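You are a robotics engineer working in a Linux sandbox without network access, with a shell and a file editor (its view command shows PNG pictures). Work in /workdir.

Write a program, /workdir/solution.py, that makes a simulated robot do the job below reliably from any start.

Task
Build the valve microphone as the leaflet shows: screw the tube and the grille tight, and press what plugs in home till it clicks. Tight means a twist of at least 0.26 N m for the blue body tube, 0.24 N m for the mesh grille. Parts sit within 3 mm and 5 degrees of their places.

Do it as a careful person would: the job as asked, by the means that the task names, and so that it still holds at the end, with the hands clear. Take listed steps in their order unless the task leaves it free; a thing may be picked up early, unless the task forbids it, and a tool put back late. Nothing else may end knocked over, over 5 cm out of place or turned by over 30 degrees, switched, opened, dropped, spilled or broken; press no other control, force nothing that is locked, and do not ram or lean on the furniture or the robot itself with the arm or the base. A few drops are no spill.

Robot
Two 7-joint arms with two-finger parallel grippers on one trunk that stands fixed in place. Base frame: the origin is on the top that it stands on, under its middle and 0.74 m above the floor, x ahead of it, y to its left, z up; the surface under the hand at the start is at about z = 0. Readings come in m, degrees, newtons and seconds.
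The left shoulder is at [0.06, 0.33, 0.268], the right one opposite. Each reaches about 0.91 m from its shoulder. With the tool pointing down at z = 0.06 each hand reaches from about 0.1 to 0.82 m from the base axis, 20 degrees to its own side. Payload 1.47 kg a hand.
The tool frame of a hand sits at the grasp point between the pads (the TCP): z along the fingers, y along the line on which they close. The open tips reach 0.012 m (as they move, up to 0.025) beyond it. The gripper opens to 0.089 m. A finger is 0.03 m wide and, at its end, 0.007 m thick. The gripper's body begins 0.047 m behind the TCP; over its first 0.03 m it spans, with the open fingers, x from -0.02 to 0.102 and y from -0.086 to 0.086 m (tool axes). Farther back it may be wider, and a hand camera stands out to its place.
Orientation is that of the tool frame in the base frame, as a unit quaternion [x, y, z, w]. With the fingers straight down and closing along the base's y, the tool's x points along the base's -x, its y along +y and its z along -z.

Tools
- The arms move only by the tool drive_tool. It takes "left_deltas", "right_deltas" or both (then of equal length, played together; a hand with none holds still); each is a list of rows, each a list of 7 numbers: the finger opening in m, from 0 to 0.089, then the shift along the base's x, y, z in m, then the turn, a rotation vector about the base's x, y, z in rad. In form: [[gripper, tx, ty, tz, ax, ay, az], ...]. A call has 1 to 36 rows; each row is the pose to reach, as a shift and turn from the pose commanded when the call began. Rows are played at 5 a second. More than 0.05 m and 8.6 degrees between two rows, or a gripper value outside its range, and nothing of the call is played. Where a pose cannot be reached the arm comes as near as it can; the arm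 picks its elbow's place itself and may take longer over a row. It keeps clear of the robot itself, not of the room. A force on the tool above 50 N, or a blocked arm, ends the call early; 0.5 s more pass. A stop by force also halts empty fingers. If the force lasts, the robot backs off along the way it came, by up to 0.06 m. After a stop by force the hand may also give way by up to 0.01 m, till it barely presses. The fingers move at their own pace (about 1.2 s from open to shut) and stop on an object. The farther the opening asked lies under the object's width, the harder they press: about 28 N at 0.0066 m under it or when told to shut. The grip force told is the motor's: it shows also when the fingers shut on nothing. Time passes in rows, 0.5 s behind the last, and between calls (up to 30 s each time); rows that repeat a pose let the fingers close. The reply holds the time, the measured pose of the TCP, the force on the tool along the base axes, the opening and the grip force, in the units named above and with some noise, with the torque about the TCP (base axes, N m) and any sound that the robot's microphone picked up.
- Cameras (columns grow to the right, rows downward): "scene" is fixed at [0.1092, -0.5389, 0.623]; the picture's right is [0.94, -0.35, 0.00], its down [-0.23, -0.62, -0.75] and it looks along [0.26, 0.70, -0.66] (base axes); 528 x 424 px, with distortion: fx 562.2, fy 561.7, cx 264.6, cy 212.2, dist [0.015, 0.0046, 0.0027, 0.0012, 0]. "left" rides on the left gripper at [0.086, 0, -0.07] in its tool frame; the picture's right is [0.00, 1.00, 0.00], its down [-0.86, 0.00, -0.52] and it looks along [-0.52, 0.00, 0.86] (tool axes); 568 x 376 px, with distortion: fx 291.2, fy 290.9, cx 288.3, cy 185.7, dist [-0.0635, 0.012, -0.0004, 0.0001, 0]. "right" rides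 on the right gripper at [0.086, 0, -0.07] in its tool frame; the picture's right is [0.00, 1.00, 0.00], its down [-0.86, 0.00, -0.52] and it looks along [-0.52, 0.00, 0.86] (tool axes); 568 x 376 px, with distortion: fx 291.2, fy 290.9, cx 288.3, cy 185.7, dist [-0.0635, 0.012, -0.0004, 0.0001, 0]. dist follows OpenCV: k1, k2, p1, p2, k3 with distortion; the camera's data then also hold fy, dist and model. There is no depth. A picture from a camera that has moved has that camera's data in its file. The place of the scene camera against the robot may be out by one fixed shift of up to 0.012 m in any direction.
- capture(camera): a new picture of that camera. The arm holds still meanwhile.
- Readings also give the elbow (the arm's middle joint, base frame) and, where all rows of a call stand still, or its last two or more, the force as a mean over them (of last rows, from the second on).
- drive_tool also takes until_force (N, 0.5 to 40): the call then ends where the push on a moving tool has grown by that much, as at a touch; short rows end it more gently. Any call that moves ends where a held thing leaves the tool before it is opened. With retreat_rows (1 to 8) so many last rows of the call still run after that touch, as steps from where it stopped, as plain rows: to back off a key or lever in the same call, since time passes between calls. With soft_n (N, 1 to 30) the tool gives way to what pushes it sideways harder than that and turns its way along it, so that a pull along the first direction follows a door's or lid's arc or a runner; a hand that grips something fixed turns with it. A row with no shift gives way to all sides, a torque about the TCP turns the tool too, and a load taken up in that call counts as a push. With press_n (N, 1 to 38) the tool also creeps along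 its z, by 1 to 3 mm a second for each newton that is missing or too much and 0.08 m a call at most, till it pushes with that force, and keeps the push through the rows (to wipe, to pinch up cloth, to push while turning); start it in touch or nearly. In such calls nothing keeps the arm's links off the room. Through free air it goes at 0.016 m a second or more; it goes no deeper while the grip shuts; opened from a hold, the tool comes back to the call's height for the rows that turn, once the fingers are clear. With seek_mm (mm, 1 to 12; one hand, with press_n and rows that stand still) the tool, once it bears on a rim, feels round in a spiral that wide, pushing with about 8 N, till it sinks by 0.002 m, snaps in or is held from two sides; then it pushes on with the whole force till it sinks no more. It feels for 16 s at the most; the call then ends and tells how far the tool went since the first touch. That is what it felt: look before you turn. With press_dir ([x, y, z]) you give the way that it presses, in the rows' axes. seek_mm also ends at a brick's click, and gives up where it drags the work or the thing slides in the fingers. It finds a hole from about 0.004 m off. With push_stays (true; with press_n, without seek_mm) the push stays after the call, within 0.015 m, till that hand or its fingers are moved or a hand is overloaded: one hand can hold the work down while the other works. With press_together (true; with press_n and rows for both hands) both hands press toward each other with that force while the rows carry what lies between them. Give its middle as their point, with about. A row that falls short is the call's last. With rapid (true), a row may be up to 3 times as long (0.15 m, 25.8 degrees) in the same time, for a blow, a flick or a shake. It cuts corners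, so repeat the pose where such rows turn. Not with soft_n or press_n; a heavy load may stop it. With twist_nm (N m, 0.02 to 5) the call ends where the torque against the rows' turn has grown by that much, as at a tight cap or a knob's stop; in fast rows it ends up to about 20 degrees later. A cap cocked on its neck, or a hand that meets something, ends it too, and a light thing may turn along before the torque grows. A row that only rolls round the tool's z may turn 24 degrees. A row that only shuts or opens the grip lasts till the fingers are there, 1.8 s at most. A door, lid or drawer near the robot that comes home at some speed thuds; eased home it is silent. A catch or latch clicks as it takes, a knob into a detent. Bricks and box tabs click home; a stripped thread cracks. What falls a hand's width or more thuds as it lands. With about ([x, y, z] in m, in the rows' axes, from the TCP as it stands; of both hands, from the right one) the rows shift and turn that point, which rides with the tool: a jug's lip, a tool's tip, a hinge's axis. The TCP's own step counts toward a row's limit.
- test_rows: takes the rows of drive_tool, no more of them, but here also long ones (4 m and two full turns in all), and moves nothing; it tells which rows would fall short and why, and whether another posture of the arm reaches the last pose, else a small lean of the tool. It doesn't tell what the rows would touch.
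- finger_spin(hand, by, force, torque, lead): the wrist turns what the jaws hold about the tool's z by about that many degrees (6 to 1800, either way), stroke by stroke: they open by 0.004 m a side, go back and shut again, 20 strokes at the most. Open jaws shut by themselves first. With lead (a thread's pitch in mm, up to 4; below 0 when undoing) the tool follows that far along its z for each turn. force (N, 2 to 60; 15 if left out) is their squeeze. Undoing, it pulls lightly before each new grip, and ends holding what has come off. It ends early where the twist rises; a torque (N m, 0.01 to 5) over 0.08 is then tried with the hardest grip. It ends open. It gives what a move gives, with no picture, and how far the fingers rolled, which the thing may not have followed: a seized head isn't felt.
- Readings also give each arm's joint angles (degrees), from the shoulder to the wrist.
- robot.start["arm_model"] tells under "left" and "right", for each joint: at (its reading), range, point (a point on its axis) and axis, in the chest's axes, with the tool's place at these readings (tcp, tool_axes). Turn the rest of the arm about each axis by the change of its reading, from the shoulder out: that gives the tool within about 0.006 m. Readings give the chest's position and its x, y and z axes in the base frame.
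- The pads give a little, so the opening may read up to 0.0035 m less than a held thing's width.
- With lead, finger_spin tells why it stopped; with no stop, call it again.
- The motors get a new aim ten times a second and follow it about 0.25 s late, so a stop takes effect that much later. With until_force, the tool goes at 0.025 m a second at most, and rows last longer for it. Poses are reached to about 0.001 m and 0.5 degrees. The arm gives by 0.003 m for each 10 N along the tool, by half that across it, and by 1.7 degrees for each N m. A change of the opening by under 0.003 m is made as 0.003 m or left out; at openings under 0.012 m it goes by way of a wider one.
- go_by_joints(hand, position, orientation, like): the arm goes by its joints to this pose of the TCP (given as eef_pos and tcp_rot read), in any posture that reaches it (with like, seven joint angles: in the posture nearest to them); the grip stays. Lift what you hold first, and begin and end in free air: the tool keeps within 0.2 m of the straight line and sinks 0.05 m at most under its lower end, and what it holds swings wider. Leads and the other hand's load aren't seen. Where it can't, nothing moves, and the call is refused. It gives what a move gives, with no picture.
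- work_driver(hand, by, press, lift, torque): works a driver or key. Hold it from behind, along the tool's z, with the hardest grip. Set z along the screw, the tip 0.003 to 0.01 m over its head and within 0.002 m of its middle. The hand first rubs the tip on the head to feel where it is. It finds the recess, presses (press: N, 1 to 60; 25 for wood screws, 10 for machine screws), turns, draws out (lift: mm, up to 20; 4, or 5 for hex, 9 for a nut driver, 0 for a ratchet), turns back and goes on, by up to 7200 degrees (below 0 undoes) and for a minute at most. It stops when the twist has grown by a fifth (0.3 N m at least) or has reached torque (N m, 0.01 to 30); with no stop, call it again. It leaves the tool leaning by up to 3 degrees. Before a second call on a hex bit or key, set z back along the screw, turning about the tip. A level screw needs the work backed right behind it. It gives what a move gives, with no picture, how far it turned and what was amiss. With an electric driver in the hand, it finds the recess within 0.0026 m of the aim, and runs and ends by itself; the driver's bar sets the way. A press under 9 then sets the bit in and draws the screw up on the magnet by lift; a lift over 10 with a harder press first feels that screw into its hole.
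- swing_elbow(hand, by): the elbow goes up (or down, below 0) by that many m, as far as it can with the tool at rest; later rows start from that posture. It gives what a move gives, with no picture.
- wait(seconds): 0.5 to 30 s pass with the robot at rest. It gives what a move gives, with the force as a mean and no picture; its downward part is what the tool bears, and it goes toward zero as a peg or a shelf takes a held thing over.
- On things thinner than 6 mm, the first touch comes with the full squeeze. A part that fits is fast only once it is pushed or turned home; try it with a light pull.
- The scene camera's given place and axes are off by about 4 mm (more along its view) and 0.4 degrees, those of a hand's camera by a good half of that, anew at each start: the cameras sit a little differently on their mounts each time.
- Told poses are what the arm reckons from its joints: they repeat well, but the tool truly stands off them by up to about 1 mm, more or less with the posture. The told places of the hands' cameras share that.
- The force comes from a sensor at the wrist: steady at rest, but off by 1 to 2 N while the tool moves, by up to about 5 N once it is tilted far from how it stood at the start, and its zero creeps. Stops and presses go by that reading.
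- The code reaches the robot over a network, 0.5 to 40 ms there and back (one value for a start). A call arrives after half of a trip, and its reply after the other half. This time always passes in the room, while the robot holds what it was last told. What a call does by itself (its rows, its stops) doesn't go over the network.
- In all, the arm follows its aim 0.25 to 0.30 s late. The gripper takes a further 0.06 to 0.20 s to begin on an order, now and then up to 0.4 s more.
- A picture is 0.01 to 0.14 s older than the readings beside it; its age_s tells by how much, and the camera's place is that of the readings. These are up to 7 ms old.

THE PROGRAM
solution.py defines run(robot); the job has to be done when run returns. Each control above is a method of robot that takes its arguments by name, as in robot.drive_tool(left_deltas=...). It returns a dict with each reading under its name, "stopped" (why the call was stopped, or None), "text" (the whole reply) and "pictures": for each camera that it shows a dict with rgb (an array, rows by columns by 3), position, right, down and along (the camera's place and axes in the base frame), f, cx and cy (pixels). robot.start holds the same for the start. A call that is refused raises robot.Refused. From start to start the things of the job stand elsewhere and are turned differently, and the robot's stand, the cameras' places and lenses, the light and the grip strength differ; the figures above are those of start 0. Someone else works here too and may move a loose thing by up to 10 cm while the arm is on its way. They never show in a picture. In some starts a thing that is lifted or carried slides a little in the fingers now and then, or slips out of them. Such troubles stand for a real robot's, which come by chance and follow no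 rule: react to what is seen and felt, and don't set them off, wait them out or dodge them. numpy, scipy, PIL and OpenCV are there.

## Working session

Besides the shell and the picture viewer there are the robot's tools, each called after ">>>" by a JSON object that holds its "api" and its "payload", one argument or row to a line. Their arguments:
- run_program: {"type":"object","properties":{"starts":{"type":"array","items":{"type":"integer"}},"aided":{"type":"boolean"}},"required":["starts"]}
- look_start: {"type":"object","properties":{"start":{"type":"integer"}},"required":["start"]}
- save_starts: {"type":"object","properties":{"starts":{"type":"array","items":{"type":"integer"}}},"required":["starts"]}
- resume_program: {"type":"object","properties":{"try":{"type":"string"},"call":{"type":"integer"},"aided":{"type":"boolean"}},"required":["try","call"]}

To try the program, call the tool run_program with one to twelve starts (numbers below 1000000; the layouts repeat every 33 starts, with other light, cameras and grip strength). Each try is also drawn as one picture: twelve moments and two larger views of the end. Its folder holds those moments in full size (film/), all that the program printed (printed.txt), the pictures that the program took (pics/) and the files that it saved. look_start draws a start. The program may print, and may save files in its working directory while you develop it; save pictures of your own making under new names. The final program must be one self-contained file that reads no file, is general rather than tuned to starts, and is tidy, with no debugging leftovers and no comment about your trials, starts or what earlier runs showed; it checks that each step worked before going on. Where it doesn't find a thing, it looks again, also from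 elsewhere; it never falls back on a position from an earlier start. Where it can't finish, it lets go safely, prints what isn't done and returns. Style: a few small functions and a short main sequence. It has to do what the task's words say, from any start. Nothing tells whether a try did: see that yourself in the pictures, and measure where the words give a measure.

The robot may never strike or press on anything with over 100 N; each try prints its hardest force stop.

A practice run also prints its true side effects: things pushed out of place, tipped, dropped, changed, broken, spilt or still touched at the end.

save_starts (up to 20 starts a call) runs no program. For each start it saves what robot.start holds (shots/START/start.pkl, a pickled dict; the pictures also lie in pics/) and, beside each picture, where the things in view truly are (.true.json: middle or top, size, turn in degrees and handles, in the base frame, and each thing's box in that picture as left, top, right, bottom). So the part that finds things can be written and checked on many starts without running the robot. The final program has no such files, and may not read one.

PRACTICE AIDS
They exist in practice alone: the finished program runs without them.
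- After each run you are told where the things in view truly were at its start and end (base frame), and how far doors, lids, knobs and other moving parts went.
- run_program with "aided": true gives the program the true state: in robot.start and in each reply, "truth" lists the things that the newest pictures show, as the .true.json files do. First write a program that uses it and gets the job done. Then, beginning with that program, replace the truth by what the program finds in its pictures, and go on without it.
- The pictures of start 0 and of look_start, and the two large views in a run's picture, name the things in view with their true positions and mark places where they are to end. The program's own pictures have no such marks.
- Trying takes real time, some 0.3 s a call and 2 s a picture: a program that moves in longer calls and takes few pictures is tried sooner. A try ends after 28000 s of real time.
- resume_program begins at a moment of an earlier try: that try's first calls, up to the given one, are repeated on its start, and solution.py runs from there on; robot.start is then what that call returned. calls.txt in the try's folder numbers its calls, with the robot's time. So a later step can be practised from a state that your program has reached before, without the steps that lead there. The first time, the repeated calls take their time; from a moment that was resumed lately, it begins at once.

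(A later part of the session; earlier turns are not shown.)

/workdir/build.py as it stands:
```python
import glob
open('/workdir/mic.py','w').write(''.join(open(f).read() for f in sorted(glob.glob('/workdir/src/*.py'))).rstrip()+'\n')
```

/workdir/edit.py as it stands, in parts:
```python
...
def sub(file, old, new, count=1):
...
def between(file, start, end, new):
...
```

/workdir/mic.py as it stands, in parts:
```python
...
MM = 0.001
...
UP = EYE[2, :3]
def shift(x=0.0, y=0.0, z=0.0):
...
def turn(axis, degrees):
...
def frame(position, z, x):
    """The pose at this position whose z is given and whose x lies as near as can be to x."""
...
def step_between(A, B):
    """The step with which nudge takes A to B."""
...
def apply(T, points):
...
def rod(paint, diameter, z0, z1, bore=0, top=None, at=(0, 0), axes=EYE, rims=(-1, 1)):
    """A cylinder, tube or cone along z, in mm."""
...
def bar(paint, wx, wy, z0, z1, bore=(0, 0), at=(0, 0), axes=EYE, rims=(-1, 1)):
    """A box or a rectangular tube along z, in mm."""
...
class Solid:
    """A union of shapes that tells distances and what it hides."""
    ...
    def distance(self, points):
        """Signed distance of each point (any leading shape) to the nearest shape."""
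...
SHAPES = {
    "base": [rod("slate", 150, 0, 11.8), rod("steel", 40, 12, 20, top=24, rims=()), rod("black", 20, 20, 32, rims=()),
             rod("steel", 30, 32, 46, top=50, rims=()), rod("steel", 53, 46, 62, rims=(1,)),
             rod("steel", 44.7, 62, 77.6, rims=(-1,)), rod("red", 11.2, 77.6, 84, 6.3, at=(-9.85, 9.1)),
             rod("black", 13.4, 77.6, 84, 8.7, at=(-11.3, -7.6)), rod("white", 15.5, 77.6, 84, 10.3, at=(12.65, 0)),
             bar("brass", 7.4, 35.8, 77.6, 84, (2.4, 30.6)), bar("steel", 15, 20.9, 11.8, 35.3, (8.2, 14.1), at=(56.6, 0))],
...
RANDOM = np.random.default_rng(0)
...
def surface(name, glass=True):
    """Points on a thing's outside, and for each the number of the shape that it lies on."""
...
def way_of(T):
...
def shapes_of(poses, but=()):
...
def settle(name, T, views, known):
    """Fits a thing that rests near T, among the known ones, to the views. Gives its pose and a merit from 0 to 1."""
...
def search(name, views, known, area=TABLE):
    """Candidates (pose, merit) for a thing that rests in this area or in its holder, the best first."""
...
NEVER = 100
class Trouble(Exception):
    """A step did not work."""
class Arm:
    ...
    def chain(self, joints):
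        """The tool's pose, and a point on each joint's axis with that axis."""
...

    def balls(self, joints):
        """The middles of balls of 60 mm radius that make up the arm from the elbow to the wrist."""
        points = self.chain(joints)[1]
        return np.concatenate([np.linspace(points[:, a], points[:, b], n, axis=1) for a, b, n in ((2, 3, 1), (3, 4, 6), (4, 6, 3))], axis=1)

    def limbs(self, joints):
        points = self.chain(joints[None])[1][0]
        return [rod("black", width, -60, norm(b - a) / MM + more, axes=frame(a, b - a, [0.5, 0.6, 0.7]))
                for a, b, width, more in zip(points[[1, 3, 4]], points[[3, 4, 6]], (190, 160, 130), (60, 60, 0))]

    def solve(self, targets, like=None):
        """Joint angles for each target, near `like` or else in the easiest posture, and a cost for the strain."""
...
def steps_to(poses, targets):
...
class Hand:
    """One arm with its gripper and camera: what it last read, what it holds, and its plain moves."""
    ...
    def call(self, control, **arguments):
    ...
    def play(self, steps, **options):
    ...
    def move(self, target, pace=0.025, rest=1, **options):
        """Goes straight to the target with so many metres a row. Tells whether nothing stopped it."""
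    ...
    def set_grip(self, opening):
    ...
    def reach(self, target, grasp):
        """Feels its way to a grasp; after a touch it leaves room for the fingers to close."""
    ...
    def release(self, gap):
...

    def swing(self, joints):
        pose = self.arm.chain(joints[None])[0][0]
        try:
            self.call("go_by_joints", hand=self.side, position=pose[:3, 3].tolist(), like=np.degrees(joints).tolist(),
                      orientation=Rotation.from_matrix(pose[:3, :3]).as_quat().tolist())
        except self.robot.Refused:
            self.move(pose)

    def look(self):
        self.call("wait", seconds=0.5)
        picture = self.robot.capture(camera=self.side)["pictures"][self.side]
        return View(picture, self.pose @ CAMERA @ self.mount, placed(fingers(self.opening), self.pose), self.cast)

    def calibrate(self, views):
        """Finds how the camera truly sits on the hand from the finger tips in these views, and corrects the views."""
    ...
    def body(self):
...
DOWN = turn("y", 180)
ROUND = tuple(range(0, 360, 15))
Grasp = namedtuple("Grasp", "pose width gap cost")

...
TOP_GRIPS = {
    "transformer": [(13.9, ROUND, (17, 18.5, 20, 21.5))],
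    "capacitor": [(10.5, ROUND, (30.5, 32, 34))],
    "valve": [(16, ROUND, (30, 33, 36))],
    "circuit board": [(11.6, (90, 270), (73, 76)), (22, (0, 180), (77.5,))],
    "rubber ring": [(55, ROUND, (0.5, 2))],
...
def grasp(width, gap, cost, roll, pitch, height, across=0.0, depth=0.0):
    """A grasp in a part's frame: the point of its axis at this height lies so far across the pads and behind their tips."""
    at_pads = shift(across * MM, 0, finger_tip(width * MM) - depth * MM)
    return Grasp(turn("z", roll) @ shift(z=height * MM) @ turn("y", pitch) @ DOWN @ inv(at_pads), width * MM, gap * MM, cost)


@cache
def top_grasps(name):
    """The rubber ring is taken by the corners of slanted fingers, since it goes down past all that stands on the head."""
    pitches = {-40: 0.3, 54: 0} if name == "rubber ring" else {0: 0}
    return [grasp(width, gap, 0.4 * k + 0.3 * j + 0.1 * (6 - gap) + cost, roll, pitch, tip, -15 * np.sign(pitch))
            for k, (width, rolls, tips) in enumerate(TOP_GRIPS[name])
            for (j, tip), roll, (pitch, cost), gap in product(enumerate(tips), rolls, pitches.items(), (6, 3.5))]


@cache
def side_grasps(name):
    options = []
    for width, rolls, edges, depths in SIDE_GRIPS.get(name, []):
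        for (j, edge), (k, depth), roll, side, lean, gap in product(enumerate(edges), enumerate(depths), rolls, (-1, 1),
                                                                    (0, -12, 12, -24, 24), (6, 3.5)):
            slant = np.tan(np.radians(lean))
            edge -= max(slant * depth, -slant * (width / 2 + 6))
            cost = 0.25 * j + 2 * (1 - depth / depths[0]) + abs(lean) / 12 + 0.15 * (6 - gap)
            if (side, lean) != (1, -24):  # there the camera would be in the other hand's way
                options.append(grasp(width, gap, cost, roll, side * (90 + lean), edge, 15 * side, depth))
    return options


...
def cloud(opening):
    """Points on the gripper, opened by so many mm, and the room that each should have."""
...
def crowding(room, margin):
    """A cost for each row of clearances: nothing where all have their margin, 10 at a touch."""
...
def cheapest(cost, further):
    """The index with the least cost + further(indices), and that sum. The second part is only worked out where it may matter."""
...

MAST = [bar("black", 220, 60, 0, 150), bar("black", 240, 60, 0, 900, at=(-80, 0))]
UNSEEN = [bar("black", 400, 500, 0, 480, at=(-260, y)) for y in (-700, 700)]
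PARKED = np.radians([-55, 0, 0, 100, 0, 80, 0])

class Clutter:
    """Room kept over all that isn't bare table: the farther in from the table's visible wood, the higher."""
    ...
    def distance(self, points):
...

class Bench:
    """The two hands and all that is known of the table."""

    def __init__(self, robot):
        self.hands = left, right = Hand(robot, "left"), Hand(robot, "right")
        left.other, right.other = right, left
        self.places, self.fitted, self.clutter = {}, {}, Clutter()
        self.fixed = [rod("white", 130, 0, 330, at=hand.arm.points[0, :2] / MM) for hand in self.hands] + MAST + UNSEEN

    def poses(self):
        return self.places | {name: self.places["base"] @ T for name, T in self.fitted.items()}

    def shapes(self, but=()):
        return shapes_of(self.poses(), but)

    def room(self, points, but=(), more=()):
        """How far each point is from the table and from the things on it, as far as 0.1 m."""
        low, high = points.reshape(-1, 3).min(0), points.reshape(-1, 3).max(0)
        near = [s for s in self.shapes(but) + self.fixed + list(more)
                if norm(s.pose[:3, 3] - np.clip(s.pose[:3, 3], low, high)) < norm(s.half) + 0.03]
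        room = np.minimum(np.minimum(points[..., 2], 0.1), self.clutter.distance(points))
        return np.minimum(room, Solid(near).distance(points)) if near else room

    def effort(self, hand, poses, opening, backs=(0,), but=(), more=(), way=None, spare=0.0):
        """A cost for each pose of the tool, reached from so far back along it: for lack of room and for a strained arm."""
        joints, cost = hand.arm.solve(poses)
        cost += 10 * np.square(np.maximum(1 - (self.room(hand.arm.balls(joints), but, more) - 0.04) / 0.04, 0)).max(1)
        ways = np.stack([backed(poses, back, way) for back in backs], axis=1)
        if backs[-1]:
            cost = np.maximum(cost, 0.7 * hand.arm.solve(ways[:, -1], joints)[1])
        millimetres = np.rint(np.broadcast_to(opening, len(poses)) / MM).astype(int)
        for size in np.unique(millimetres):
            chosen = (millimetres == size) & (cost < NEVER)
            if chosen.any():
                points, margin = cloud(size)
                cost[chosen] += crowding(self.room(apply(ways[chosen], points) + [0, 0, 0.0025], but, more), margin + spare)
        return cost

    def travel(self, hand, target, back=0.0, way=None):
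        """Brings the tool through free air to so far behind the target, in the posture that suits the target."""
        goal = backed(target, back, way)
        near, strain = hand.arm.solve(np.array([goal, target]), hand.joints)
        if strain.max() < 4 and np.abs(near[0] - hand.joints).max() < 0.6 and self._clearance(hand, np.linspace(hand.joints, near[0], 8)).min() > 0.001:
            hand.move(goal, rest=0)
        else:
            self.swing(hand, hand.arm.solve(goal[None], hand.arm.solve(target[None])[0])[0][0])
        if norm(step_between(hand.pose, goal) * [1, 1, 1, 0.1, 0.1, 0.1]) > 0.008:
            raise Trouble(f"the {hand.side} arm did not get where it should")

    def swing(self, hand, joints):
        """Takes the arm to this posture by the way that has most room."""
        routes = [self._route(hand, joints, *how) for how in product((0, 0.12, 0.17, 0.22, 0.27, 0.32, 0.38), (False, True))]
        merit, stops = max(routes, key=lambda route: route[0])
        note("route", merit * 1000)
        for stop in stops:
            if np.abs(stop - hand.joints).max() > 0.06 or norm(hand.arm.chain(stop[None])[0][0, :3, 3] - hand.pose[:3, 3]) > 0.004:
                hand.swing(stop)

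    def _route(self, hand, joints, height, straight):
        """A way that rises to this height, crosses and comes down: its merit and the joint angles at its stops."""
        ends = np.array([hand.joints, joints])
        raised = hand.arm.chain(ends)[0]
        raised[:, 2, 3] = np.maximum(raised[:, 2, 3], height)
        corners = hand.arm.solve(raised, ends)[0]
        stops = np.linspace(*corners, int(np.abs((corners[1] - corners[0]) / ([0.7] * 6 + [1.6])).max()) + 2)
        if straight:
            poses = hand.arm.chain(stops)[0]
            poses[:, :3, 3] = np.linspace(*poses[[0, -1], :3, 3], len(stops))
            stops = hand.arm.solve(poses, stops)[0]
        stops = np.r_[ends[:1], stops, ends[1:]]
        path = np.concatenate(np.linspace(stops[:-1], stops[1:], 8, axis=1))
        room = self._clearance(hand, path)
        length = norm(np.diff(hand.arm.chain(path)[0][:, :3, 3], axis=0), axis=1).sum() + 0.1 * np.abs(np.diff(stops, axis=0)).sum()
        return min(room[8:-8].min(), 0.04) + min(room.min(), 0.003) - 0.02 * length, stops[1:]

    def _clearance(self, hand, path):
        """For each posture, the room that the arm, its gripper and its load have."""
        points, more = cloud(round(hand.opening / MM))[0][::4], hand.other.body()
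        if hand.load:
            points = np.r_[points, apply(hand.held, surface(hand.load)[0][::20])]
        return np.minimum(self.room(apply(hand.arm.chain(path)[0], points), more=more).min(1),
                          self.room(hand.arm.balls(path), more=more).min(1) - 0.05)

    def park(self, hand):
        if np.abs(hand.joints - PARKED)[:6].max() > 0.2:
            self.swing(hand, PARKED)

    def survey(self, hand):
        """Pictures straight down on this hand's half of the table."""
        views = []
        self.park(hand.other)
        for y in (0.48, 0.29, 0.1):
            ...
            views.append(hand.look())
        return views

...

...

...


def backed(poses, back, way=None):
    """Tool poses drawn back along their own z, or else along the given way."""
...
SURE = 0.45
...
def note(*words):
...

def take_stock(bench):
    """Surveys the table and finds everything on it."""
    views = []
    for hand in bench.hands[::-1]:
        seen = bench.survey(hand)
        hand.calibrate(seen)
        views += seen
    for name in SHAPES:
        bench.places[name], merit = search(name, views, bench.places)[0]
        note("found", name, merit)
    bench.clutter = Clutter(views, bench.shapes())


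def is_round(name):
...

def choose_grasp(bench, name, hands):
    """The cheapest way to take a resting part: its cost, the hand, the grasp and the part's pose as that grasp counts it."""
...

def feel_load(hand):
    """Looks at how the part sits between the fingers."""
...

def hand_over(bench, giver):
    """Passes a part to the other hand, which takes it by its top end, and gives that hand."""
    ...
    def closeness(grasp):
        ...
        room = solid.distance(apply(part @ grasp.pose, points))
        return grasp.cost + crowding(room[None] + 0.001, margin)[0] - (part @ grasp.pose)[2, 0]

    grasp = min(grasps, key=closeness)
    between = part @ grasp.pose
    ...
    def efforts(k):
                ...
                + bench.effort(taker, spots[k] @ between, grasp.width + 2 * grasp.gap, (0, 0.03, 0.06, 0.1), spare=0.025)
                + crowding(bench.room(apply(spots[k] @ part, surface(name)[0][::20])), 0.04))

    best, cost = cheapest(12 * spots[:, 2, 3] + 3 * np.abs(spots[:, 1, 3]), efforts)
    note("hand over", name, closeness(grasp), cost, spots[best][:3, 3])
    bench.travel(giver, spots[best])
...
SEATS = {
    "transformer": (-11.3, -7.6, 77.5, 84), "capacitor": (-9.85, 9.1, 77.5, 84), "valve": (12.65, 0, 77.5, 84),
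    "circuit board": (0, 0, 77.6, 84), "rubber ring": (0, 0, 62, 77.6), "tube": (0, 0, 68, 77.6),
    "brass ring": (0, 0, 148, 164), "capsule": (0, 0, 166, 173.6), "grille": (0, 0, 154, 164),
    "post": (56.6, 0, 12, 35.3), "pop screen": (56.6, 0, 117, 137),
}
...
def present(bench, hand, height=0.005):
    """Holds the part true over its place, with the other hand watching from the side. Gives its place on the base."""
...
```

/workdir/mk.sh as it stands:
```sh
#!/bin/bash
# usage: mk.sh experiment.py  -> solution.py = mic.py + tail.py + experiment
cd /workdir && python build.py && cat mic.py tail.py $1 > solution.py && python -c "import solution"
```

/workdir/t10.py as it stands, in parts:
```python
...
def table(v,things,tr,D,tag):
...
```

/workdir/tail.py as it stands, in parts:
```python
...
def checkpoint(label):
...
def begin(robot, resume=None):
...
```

```bash
cd /workdir && export OMP_NUM_THREADS=1 OPENBLAS_NUM_THREADS=1 && python - <<'E'
from edit import *
between('50','    def balls(self','    def limbs','''    def balls(self, joints):
        """The middles of balls of 50 mm radius that make up the arm from the elbow to the wrist."""
        tool, points, _ = self.chain(joints)
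        points = np.concatenate([points, (tool @ shift(z=-0.25))[:, None, :3, 3]], axis=1)
        return np.concatenate([np.linspace(points[:, a], points[:, b], n, endpoint=False, axis=1)
                               for a, b, n in ((2, 3, 1), (3, 4, 5), (4, 7, 1), (7, 6, 2), (6, 6, 1))], axis=1)

''')
sub('50','''for a, b, width, more in zip(points[[1, 3, 4]], points[[3, 4, 6]], (190, 160, 130), (60, 60, 0))]''','''for a, b, width, more in zip(points[[1, 3, 4]], points[[3, 4, 6]], (190, 150, 130), (60, 60, 0))]''')
between('50','    def swing(self, joints)','    def look(self)','''    def swing(self, joints):
        """Goes by the joints to this posture. Tells whether the robot took the order."""
        pose = self.arm.chain(joints[None])[0][0]
        try:
            self.call("go_by_joints", hand=self.side, position=pose[:3, 3].tolist(), like=np.degrees(joints).tolist(),
                      orientation=Rotation.from_matrix(pose[:3, :3]).as_quat().tolist())
        except self.robot.Refused:
            return False
        return True

''')
between('60','MAST = ','PARKED','''MAST = [bar("black", 220, 60, 0, 150), bar("black", 240, 60, 0, 900, at=(-80, 0))]
UNSEEN = [bar("black", 400, 500, 0, 480, at=(-260, y)) for y in (-700, 700)] + [bar("black", 3000, 3000, 0, 900, (1400, 1840))]
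''')
between('60','class Bench:','    def survey(','''class Bench:
    """The two hands and all that is known of the table."""

    def __init__(self, robot):
        self.hands = left, right = Hand(robot, "left"), Hand(robot, "right")
        left.other, right.other = right, left
        self.places, self.fitted, self.clutter = {}, {}, Clutter()

    def poses(self):
        return self.places | {name: self.places["base"] @ T for name, T in self.fitted.items()}

    def shapes(self, but=()):
        return shapes_of(self.poses(), but)

    def room(self, hand, points, but=(), more=()):
        """How far each point of this hand or its arm is from the table, the things on it and the robot, as far as 0.1 m."""
        own, other = (h.arm.points[0, :2] / MM for h in (hand, hand.other))
        robot = [rod("white", 130, 0, 330, at=own), rod("white", 130, 0, 330, at=other), rod("white", 260, 170, 360, at=other)]
        low, high = points.reshape(-1, 3).min(0), points.reshape(-1, 3).max(0)
        near = [s for s in self.shapes(but) + robot + MAST + UNSEEN + list(more)
                if norm(s.pose[:3, 3] - np.clip(s.pose[:3, 3], low, high)) < norm(s.half) + 0.04]
        return np.minimum(np.minimum(points[..., 2].clip(max=0.1), self.clutter.distance(points)), Solid(near).distance(points))

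    def effort(self, hand, poses, opening, backs=(0,), but=(), more=(), way=None, spare=0.0):
        """A cost for each pose of the tool, reached from so far back along it: for lack of room and for a strained arm."""
        joints, cost = hand.arm.solve(poses)
        cost += crowding(self.room(hand, hand.arm.balls(joints), but, more) - 0.04, 0.04)
        ways = np.stack([backed(poses, back, way) for back in backs], axis=1)
        if backs[-1]:
            cost = np.maximum(cost, 0.7 * hand.arm.solve(ways[:, -1], joints)[1])
        millimetres = np.rint(np.broadcast_to(opening, len(poses)) / MM).astype(int)
        for size in np.unique(millimetres):
            chosen = (millimetres == size) & (cost < NEVER)
            if chosen.any():
                points, margin = cloud(size)
                cost[chosen] += crowding(self.room(hand, apply(ways[chosen], points) + [0, 0, 0.0025], but, more), margin + spare)
        return cost

    def travel(self, hand, target, back=0.0, way=None):
        """Brings the tool through free air to so far behind the target, in the posture that suits the target."""
        goal = backed(target, back, way)
        near, strain = hand.arm.solve(np.array([goal, target]), hand.joints)
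        short = np.abs(near[0] - hand.joints).max() < 0.6 and norm((goal - hand.pose)[:3, 3]) < 0.1
        if strain.max() < 4 and short and self._clearance(hand, np.linspace(hand.joints, near[0], 8)).min() > 0.001:
            hand.move(goal, rest=0)
        else:
            self.swing(hand, hand.arm.solve(goal[None], hand.arm.solve(target[None])[0])[0][0])
        if norm(step_between(hand.pose, goal) * [1, 1, 1, 0.1, 0.1, 0.1]) > 0.008:
            raise Trouble(f"the {hand.side} arm did not get where it should")

    def swing(self, hand, joints):
        """Takes the arm to this posture by the way that has most room, and by another where the robot refuses that."""
        shunned = []
        while len(shunned) < 4:
            refused = next((stop for stop in self._route(hand, joints, shunned) if not hand.swing(stop)), None)
            if refused is None:
                return
            shunned.append(refused)
        raise Trouble(f"the {hand.side} arm found no way")

    def _route(self, hand, joints, shunned):
        """The postures along a short and roomy way, from a random search that begins with ways which rise, cross and sink."""
        ends = np.array([hand.joints, joints])
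        raised = np.tile(hand.arm.chain(ends)[0], (7, 1, 1, 1))
        raised[..., 2, 3] = np.maximum(raised[..., 2, 3], np.c_[[0, 0.12, 0.17, 0.22, 0.27, 0.32, 0.38]])
        corners = hand.arm.solve(raised.reshape(-1, 4, 4), np.tile(ends, (7, 1)))[0].reshape(7, 2, 7)
        young = np.stack([corners[:, 0] * 0 + ends[0], corners[:, 0], corners.mean(1), corners[:, 1], corners[:, 1] * 0 + ends[1]], axis=1)
        routes, costs = np.zeros((0, 5, 7)), np.zeros(0)
        for width in (0.35, 0.3, 0.2, 0.15, 0.1, 0):
            length, risk = self._weigh(hand, young, shunned)
            routes, costs = np.r_[routes, young], np.r_[costs, length + risk]
            if risk[(length + risk).argmin()] < 0.15 and (length + risk).min() == costs.min():
                break
            young = np.repeat(routes[np.argsort(costs)[:4]], 6, axis=0)
            noise = RANDOM.normal(size=(24, 3, 7)) * (RANDOM.random((24, 3, 1)) < 0.6) * (RANDOM.random((24, 1, 7)) < 0.5)
            young[:, 1:-1] = np.clip(young[:, 1:-1] + width * noise * [1, 0.6, 0, 0.8, 1, 1.5, 2], *hand.arm.limits * 0.97)
        route = routes[costs.argmin()]
        note("route", *[x[0] for x in self._weigh(hand, route[None], shunned)], len(costs))
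        steps = np.abs(np.diff(route, axis=0)) / ([0.7] * 6 + [1.6])
        return [stop for a, b, step in zip(route, route[1:], steps.max(1)) if step > 0.02
                for stop in np.linspace(a, b, int(step) + 2)[1:]]

    def _weigh(self, hand, routes, shunned):
        """For each route its length, and a cost for the stretches that pass close to something."""
        path = np.linspace(routes[:, :-1], routes[:, 1:], 15, axis=2).reshape(len(routes), 4, 15, 7)
        marks, middles = path[:, :, ::2], path[:, :, 1::2]
        tool = hand.arm.chain(marks.reshape(-1, 7))[0][:, :3, 3].reshape(len(routes), 4, 8, 3)
        lengths = norm(np.diff(tool, axis=2), axis=3) + 0.06 * norm(np.diff(marks, axis=2), axis=3)
        room = self._clearance(hand, middles.reshape(-1, 7)).reshape(lengths.shape)
        danger = 10 * np.maximum(1 - room / 0.04, 0) ** 2 + 30 * np.maximum(1 - room / 0.006, 0)
        for posture in shunned:
            danger += 100 * np.exp(-np.square((middles - posture)[..., :6] / 0.25).sum(3))
        return lengths.sum((1, 2)), (danger * lengths).sum((1, 2))

    def _clearance(self, hand, path):
        """For each posture, the room that the arm, its gripper and its load have."""
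        points, more = cloud(round(hand.opening / MM))[0][::5], hand.other.body()
        if hand.load:
            points = np.r_[points, apply(hand.held, surface(hand.load)[0][::25])]
        return np.minimum(self.room(hand, apply(hand.arm.chain(path)[0], points), more=more).min(1),
                          self.room(hand, hand.arm.balls(path), more=more).min(1) - 0.04)

    def park(self, hand):
        if norm((hand.arm.chain(PARKED[None])[0][0] - hand.pose)[:3, 3]) > 0.03:
            self.swing(hand, PARKED)

''')
sub('70','crowding(bench.room(apply(','crowding(bench.room(giver, apply(')
# grasps with a kind and a lean
sub('55','Grasp = namedtuple("Grasp", "pose width gap cost")','Grasp = namedtuple("Grasp", "pose width gap cost kind")')
sub('55','''@ DOWN @ inv(at_pads), width * MM, gap * MM, cost)''','''@ DOWN @ inv(at_pads),
                 width * MM, gap * MM, cost, (width, pitch))''')
between('55','@cache\ndef top_grasps','@cache\ndef side_grasps','''@cache
def top_grasps(name):
    """Grasps for fitting a part, the upright ones cheapest."""
    pitches = {0: 0, -14: 1.5, 14: 1.5, -28: 4, 28: 4}
    if name in THREADED:
        pitches = {0: 0}
    elif name == "rubber ring":  # by the corners of slanted fingers, since it goes down past all that stands on the head
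        pitches = {-40: 0.3, 54: 0}
    return [grasp(width, gap, 0.4 * k + 0.3 * j + 0.1 * (6 - gap) + cost, roll, pitch, tip, -15 * np.sign(pitch) * ("ring" in name))
            for k, (width, rolls, tips) in enumerate(TOP_GRIPS[name])
            for (j, tip), roll, (pitch, cost), gap in product(enumerate(tips), rolls, pitches.items(), (6, 3.5))]


''')
sub('55','Grasp = namedtuple','THREADED = ("tube", "grille")\nGrasp = namedtuple')
sub('55','''for a part is held''','',0) if False else None
# chain choice
between('70','def choose_grasp','def feel_load','''def fitting_costs(bench, hand, name):
    """For each kind of grasp, how hard it would be for this hand to set the part in its place."""
    grasps = list({(g.kind, *np.round(g.pose[:2, 1], 3)): g for g in top_grasps(name)[::-1]}.values())
    poses = bench.places["base"] @ shift(*np.array(SEATS[name][:3]) * MM) @ np.array([g.pose for g in grasps])
    cost = bench.effort(hand, poses, np.array([g.width + 0.007 for g in grasps]), (0, 0.02, 0.06), [name], way=UP)
    return {g.kind: min(c for c, h in zip(cost, grasps) if h.kind == g.kind) for g in grasps}


def choose_grasp(bench, name, hands, fitting):
    """The cheapest way to take a resting part: the hand, the grasp and the part's pose as that grasp counts it."""
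    T = bench.places[name]
    if "ring" in name and way_of(T) == 2:
        T = T @ shift(z=0.0065) @ turn("x", 180)
    if is_round(name) and way_of(T) == 1:
        T = frame(T[:3, 3], T[:3, 2], UP)
    grasps = (top_grasps, side_grasps, foot_grasps)[way_of(T)](name)
    poses, openings = T @ np.array([g.pose for g in grasps]), np.array([g.width + 2 * g.gap for g in grasps])
    cost = np.array([g.cost for g in grasps]) + 2 * (1 + poses[:, 2, 2]) + NEVER * (poses[:, 2, 2] > -0.4)
    choices = []
    for hand in hands:
        turning = 0.3 * norm(steps_to(hand.pose[None], poses)[:, 3:], axis=1) * (len(hands) == 1)
        onward = min(g.cost + fitting[hand.other][g.kind] for g in top_grasps(name)) if way_of(T) else [fitting[hand][g.kind] for g in grasps]
        best, least = cheapest(cost + turning + onward, lambda k: bench.effort(hand, poses[k], openings[k], (0, 0.015, 0.04, 0.08), [name]))
        if best is not None:
            choices.append((least + norm(T[:3, 3] - hand.arm.points[0]), hand, grasps[best], T))
    if not choices:
        raise Trouble(f"no hand reaches the {name}")
    note("choices", name, *[(c[1].side, round(c[0], 2), round(c[2].cost, 2), c[2].kind) for c in choices])
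    return min(choices, key=lambda choice: choice[0])[1:]


def fetch(bench, name):
    """Gives the hand that holds the part by its top end."""
    fitting = {hand: fitting_costs(bench, hand, name) for hand in bench.hands}
    note("fitting", *[(h.side, {k: round(float(v), 1) for k, v in f.items()}) for h, f in fitting.items()])
    hand = pick(bench, name, fitting)
    upright = way_of(hand.pose @ hand.held) == 0
    return hand if upright else hand_over(bench, hand, fitting[hand.other])


def pick(bench, name, fitting):
    """Takes a part off the table, looking twice on the way down, and gives the hand that holds it."""
    hand, grasp, T = choose_grasp(bench, name, bench.hands, fitting)
    bench.park(hand.other)
    views = []
    for back in (0.08, 0.03):
        bench.travel(hand, T @ grasp.pose, back)
        hand.set_grip(grasp.width + 2 * grasp.gap)
        views.append(hand.look())
        bench.places[name], merit = settle(name, T, views, bench.poses())
        note("seen", name, merit, bench.places[name], T)
        if merit < SURE:
            raise Trouble(f"the {name} has moved")
        hand, grasp, T = choose_grasp(bench, name, [hand], fitting)
    bench.travel(hand, T @ grasp.pose, 0.02)
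    hand.set_grip(grasp.width + 2 * grasp.gap)
    hand.reach(T @ grasp.pose, grasp)
    hand.grasp(name, inv(hand.pose) @ T, grasp.width)
    del bench.places[name]
    hand.move(shift(z=0.05) @ hand.pose if way_of(T) == 0 else hand.pose @ shift(z=-0.05), 0.01)
    feel_load(hand)
    return hand


''')
sub('70','def hand_over(bench, giver):','def hand_over(bench, giver, fitting):')
sub('70','return grasp.cost + crowding(room[None]','return grasp.cost + fitting[grasp.kind] + crowding(room[None]')
sub('70','grasp = min(grasps, key=closeness)','grasp = grasps[cheapest(np.array([g.cost + fitting[g.kind] - 1 for g in grasps]), lambda k: [closeness(grasps[i]) for i in k])[0]]')
sub('70','return grasp.cost + fitting[grasp.kind] + crowding(room[None] + 0.001, margin)[0] - (part @ grasp.pose)[2, 0]','return crowding(room[None] + 0.001, margin)[0] + 1 - (part @ grasp.pose)[2, 0]')
sub('70','closeness(grasp), cost, spots','closeness(grasp), grasp.kind, cost, spots')
sub('70','''def take_stock(bench):
    """Surveys the table and finds everything on it."""
    views = []
    for hand in bench.hands[::-1]:
        seen = bench.survey(hand)
        hand.calibrate(seen)
        views += seen
    for name in SHAPES:
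        bench.places[name], merit = search(name, views, bench.places)[0]
        note("found", name, merit)
''','''def take_stock(bench):
    """Surveys the table and finds everything on it."""
    views = []
    for hand in bench.hands[::-1]:
        seen = bench.survey(hand)
        hand.calibrate(seen)
        views += seen
    for name in SHAPES:
        if name not in bench.fitted:
            bench.places[name], merit = search(name, views, bench.poses())[0]
            note("found", name, merit, bench.places[name])
''')
E
cat > e1.py <<'E'


def heard(reply):
    return 'heard' in reply['text']


def run(robot):
    bench = begin(robot, RESUME)
    try:
        if not RESUME:
            take_stock(bench)
        for name in SEATS:
            if name in bench.fitted:
                continue
            checkpoint(name)
            hand = next((h for h in bench.hands if h.load), None)
            for attempt in range(3):
                try:
                    hand = hand or fetch(bench, name)
                    break
                except Trouble as e:
                    note('TROUBLE', e)
                    for h in bench.hands:
                        h.set_grip(h.opening + 0.01 if h.load else h.grip); h.load = None
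                    take_stock(bench)
            checkpoint('held')
            seat = present(bench, hand)
            checkpoint('presented')
            down = dict(press_dir=[0, 0, -1])
            if 'ring' in name:
                hand.move(bench.places['base'] @ seat @ inv(hand.held), 0.002, until_force=4)
            elif name in ('tube', 'grille'):
                hand.play(np.zeros((10, 6)), press_n=8, seek_mm=3)
                note('set on', name, hand.pose @ hand.held)
                hand.other.look()
                hand.call('finger_spin', hand=hand.side, by=720, force=25, torque=0.3, lead=2)
                hand.grip = hand.opening
            else:
                reply = hand.play(np.zeros((10, 6)), press_n=8, seek_mm=3, **down)
                for force in (8, 12, 16, 20, 25, 30):
                    if not heard(reply):
                        reply = hand.play(np.zeros((8, 6)), press_n=force, **down)
            note('pressed', name, hand.pose @ hand.held)
            hand.other.look()
            hand.call('wait', seconds=0.5)
            hand.release(0.0035)
            bench.fitted[name] = seat
            hand.move(shift(z=0.05) @ hand.pose, 0.015)
            hand.other.look()
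            note('left', name, bench.poses()[name])
    except Exception:
        print(traceback.format_exc()[-600:])


RESUME = None
E
./mk.sh e1.py
```

```text
(no output)
```

>>> {"api": "run_program", "payload": {
  "starts": [0,1,5,7],
  "aided": true
}}

```text
start 0: the program ran to its end; ended at 769 s after 467 calls; force stops 0; side effects: none; picture: runs/016_start0/film.png
truly, at the start (base frame, m): microphone base middle [0.232, 0.176, 0.042], turned 75.0 degrees; rubber ring middle [0.344, 0.457, 0.013], turned 27.0 degrees; brass ring middle [0.282, 0.014, 0.013], turned 2.0 degrees; copper transformer middle [0.288, 0.342, 0.016], turned 74.0 degrees; red capacitor middle [0.413, 0.397, 0.014], turned 138.0 degrees; glass valve middle [0.265, 0.497, 0.037], turned -94.0 degrees; circuit board middle [0.344, 0.532, 0.011], turned -149.0 degrees; blue body tube middle [0.427, 0.061, 0.033], turned -21.0 degrees; gold capsule middle [0.25, -0.06, 0.03], turned -90.0 degrees; mesh grille middle [0.297, -0.133, 0.036], turned 119.0 degrees; metal post middle [0.37, -0.047, 0.072], turned -90.0 degrees; pop screen middle [0.37, -0.13, 0.062], turned -90.0 degrees; purple parts board middle [0.31, -0.055, 0.017], turned -90.0 degrees; microphone leaflet middle [0.606, 0.234, 0.133], turned -87.0 degrees; beige parts board middle [0.321, 0.433, 0.011], turned -94.0 degrees; teal t-shirt middle [0.614, 0.683, 0.048], its own corners (two of the hem, then the upper outer ends) [[0.52, 0.674, 0.008], [0.624, 0.702, 0.006], [0.533, 0.554, 0.016], [0.545, 0.742, 0.005]], the middle of its top edge [0.724, 0.65, 0.009], 12% lying open
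truly, at the end (base frame, m): microphone base middle [0.232, 0.176, 0.042], turned 75.0 degrees; rubber ring middle [0.343, 0.455, 0.013], turned 30.0 degrees; brass ring middle [0.282, 0.014, 0.013], turned 2.0 degrees; copper transformer middle [0.219, 0.172, 0.092], turned -156.0 degrees; red capacitor middle [0.225, 0.187, 0.1], turned -103.0 degrees; glass valve middle [0.244, 0.173, 0.105], turned -164.0 degrees; blue body tube middle [0.427, 0.061, 0.033], turned -21.0 degrees; gold capsule middle [0.25, -0.06, 0.03], turned -90.0 degrees; mesh grille middle [0.297, -0.133, 0.036], turned 119.0 degrees; metal post middle [0.37, -0.047, 0.072], turned -90.0 degrees; pop screen middle [0.37, -0.13, 0.062], turned -90.0 degrees; purple parts board middle [0.31, -0.055, 0.017], turned -90.0 degrees; microphone leaflet middle [0.606, 0.234, 0.133], turned -87.0 degrees; beige parts board middle [0.322, 0.434, 0.011], turned -94.0 degrees
Traceback (most recent call last):
  File "solution.py", line 1437, in run
    seat = present(bench, hand)
  File "solution.py", line 1308, in present
    seat = choose_seat(bench, hand)
  File "solution.py", line 1267, in choose_seat
    name = hand.load
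           ^^^^^^^^^
AttributeError: 'NoneType' object has no attribute 'load'

start 1: the program ran to its end; ended at 1728 s after 1081 calls; force stops 0; side effects: none; picture: runs/016_start1/film.png
truly, at the start (base frame, m): microphone base middle [0.364, 0.062, 0.042], turned 3.0 degrees; rubber ring middle [0.421, 0.279, 0.011], turned 2.0 degrees; brass ring middle [0.259, -0.096, 0.013], turned -95.0 degrees; copper transformer middle [0.297, 0.257, 0.016], turned 121.0 degrees; red capacitor middle [0.405, 0.218, 0.014], turned -60.0 degrees; glass valve middle [0.258, 0.415, 0.008], turned 124.0 degrees; circuit board middle [0.336, 0.173, 0.009], turned 63.0 degrees; blue body tube middle [0.437, -0.121, 0.031], turned -74.0 degrees; gold capsule middle [0.323, -0.201, 0.015], turned -178.0 degrees; mesh grille middle [0.332, -0.382, 0.027], turned -60.0 degrees; metal post middle [0.37, -0.197, 0.072], turned -90.0 degrees; pop screen middle [0.37, -0.28, 0.062], turned -90.0 degrees; microphone leaflet middle [0.598, -0.003, 0.133], turned -91.0 degrees; purple parts board middle [0.31, -0.205, 0.017], turned -90.0 degrees; beige parts board middle [0.31, 0.285, 0.011], turned -90.0 degrees; cassette case middle [0.663, -0.304, 0.026], turned -93.0 degrees
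truly, at the end (base frame, m): microphone base middle [0.364, 0.064, 0.042], turned 4.0 degrees; rubber ring middle [0.425, 0.278, 0.01], turned 2.0 degrees; brass ring middle [0.364, 0.065, 0.154], turned 49.0 degrees; red capacitor middle [0.213, 0.158, 0.005], turned -21.0 degrees; glass valve middle [0.235, 0.014, 0.008], turned -73.0 degrees; blue body tube middle [0.364, 0.064, 0.118], turned -18.0 degrees; mesh grille middle [0.364, 0.064, 0.19], turned 120.0 degrees; metal post middle [0.26, 0.129, 0.017], turned 60.0 degrees; pop screen middle [0.418, 0.103, 0.019], turned 78.0 degrees; beige parts board middle [0.31, 0.285, 0.011], turned -90.0 degrees; microphone leaflet middle [0.598, -0.003, 0.133], turned -91.0 degrees; purple parts board middle [0.313, -0.202, 0.017], turned -89.0 degrees

start 5: the program ran to its end; ended at 915 s after 580 calls; force stops 0; side effects: none; picture: runs/016_start5/film.png
truly, at the start (base frame, m): microphone base middle [0.263, 0.0, 0.042], turned 121.0 degrees; rubber ring middle [0.314, 0.293, 0.013], turned -123.0 degrees; brass ring middle [0.2, -0.18, 0.013], turned -90.0 degrees; copper transformer middle [0.349, 0.22, 0.016], turned 44.0 degrees; red capacitor middle [0.332, 0.173, 0.014], turned 166.0 degrees; glass valve middle [0.218, 0.314, 0.017], turned -165.0 degrees; circuit board middle [0.265, 0.176, 0.013], turned -26.0 degrees; blue body tube middle [0.32, -0.18, 0.057], turned -90.0 degrees; gold capsule middle [0.273, -0.345, 0.015], turned -15.0 degrees; mesh grille middle [0.22, -0.412, 0.03], turned -107.0 degrees; metal post middle [0.32, -0.247, 0.072], turned -90.0 degrees; pop screen middle [0.32, -0.33, 0.062], turned -90.0 degrees; microphone leaflet middle [0.495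, -0.02, 0.133], turned -86.0 degrees; purple parts board middle [0.26, -0.255, 0.017], turned -90.0 degrees; beige parts board middle [0.26, 0.235, 0.011], turned -90.0 degrees; cassette case middle [0.613, -0.354, 0.026], turned -93.0 degrees
truly, at the end (base frame, m): microphone base middle [0.263, 0.0, 0.042], turned 121.0 degrees; rubber ring middle [0.314, 0.293, 0.013], turned -123.0 degrees; brass ring middle [0.2, -0.18, 0.013], turned -90.0 degrees; copper transformer middle [0.257, -0.012, 0.092], turned -142.0 degrees; red capacitor middle [0.25, 0.002, 0.099], turned -150.0 degrees; glass valve middle [0.273, 0.006, 0.107], turned 141.0 degrees; blue body tube middle [0.32, -0.18, 0.057], turned -90.0 degrees; gold capsule middle [0.273, -0.345, 0.015], turned -15.0 degrees; mesh grille middle [0.22, -0.412, 0.03], turned -107.0 degrees; metal post middle [0.32, -0.247, 0.072], turned -90.0 degrees; pop screen middle [0.32, -0.33, 0.062], turned -90.0 degrees; microphone leaflet middle [0.498, -0.018, 0.133], turned -87.0 degrees; beige parts board middle [0.26, 0.235, 0.011], turned -90.0 degrees; purple parts board middle [0.26, -0.255, 0.017], turned -90.0 degrees
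Traceback (most recent call last):
  File "solution.py", line 1437, in run
    seat = present(bench, hand)
  File "solution.py", line 1308, in present
    seat = choose_seat(bench, hand)
  File "solution.py", line 1267, in choose_seat
    name = hand.load
           ^^^^^^^^^
AttributeError: 'NoneType' object has no attribute 'load'

start 7: the program ran to its end; ended at 720 s after 450 calls; force stops 0; side effects: none; picture: runs/016_start7/film.png
truly, at the start (base frame, m): microphone base middle [0.318, -0.038, 0.042], turned 177.0 degrees; rubber ring middle [0.303, 0.251, 0.013], turned -174.0 degrees; brass ring middle [0.233, -0.206, 0.013], turned -114.0 degrees; copper transformer middle [0.388, 0.327, 0.007], turned -73.0 degrees; red capacitor middle [0.281, 0.197, 0.014], turned -167.0 degrees; glass valve middle [0.25, 0.245, 0.037], turned -90.0 degrees; circuit board middle [0.399, 0.22, 0.01], turned 101.0 degrees; blue body tube middle [0.356, -0.147, 0.026], turned 79.0 degrees; gold capsule middle [0.328, -0.322, 0.015], turned 81.0 degrees; mesh grille middle [0.312, -0.429, 0.035], turned -174.0 degrees; metal post middle [0.37, -0.297, 0.072], turned -90.0 degrees; pop screen middle [0.37, -0.38, 0.062], turned -90.0 degrees; beige parts board middle [0.31, 0.185, 0.011], turned -90.0 degrees; microphone leaflet middle [0.556, -0.04, 0.133], turned -94.0 degrees; purple parts board middle [0.31, -0.305, 0.017], turned -90.0 degrees; teal t-shirt middle [0.614, 0.432, 0.048], its own corners (two of the hem, then the upper outer ends) [[0.52, 0.424, 0.008], [0.625, 0.451, 0.006], [0.533, 0.303, 0.016], [0.545, 0.492, 0.005]], the middle of its top edge [0.724, 0.4, 0.009], 12% lying open
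truly, at the end (base frame, m): microphone base middle [0.318, -0.038, 0.042], turned 177.0 degrees; rubber ring middle [0.303, 0.25, 0.013], turned -174.0 degrees; brass ring middle [0.233, -0.206, 0.013], turned -114.0 degrees; copper transformer middle [0.325, -0.05, 0.092], turned -59.0 degrees; red capacitor middle [0.308, -0.047, 0.099], turned 139.0 degrees; glass valve middle [0.319, -0.025, 0.107], turned -110.0 degrees; circuit board middle [0.399, 0.222, 0.01], turned 101.0 degrees; blue body tube middle [0.356, -0.147, 0.026], turned 79.0 degrees; gold capsule middle [0.328, -0.322, 0.015], turned 81.0 degrees; mesh grille middle [0.312, -0.429, 0.035], turned -174.0 degrees; metal post middle [0.37, -0.297, 0.072], turned -90.0 degrees; pop screen middle [0.37, -0.38, 0.062], turned -90.0 degrees; beige parts board middle [0.31, 0.184, 0.011], turned -90.0 degrees; microphone leaflet middle [0.556, -0.04, 0.133], turned -94.0 degrees
Traceback (most recent call last):
  File "solution.py", line 1437, in run
    seat = present(bench, hand)
  File "solution.py", line 1308, in present
    seat = choose_seat(bench, hand)
  File "solution.py", line 1267, in choose_seat
    name = hand.load
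           ^^^^^^^^^
AttributeError: 'NoneType' object has no attribute 'load'
```

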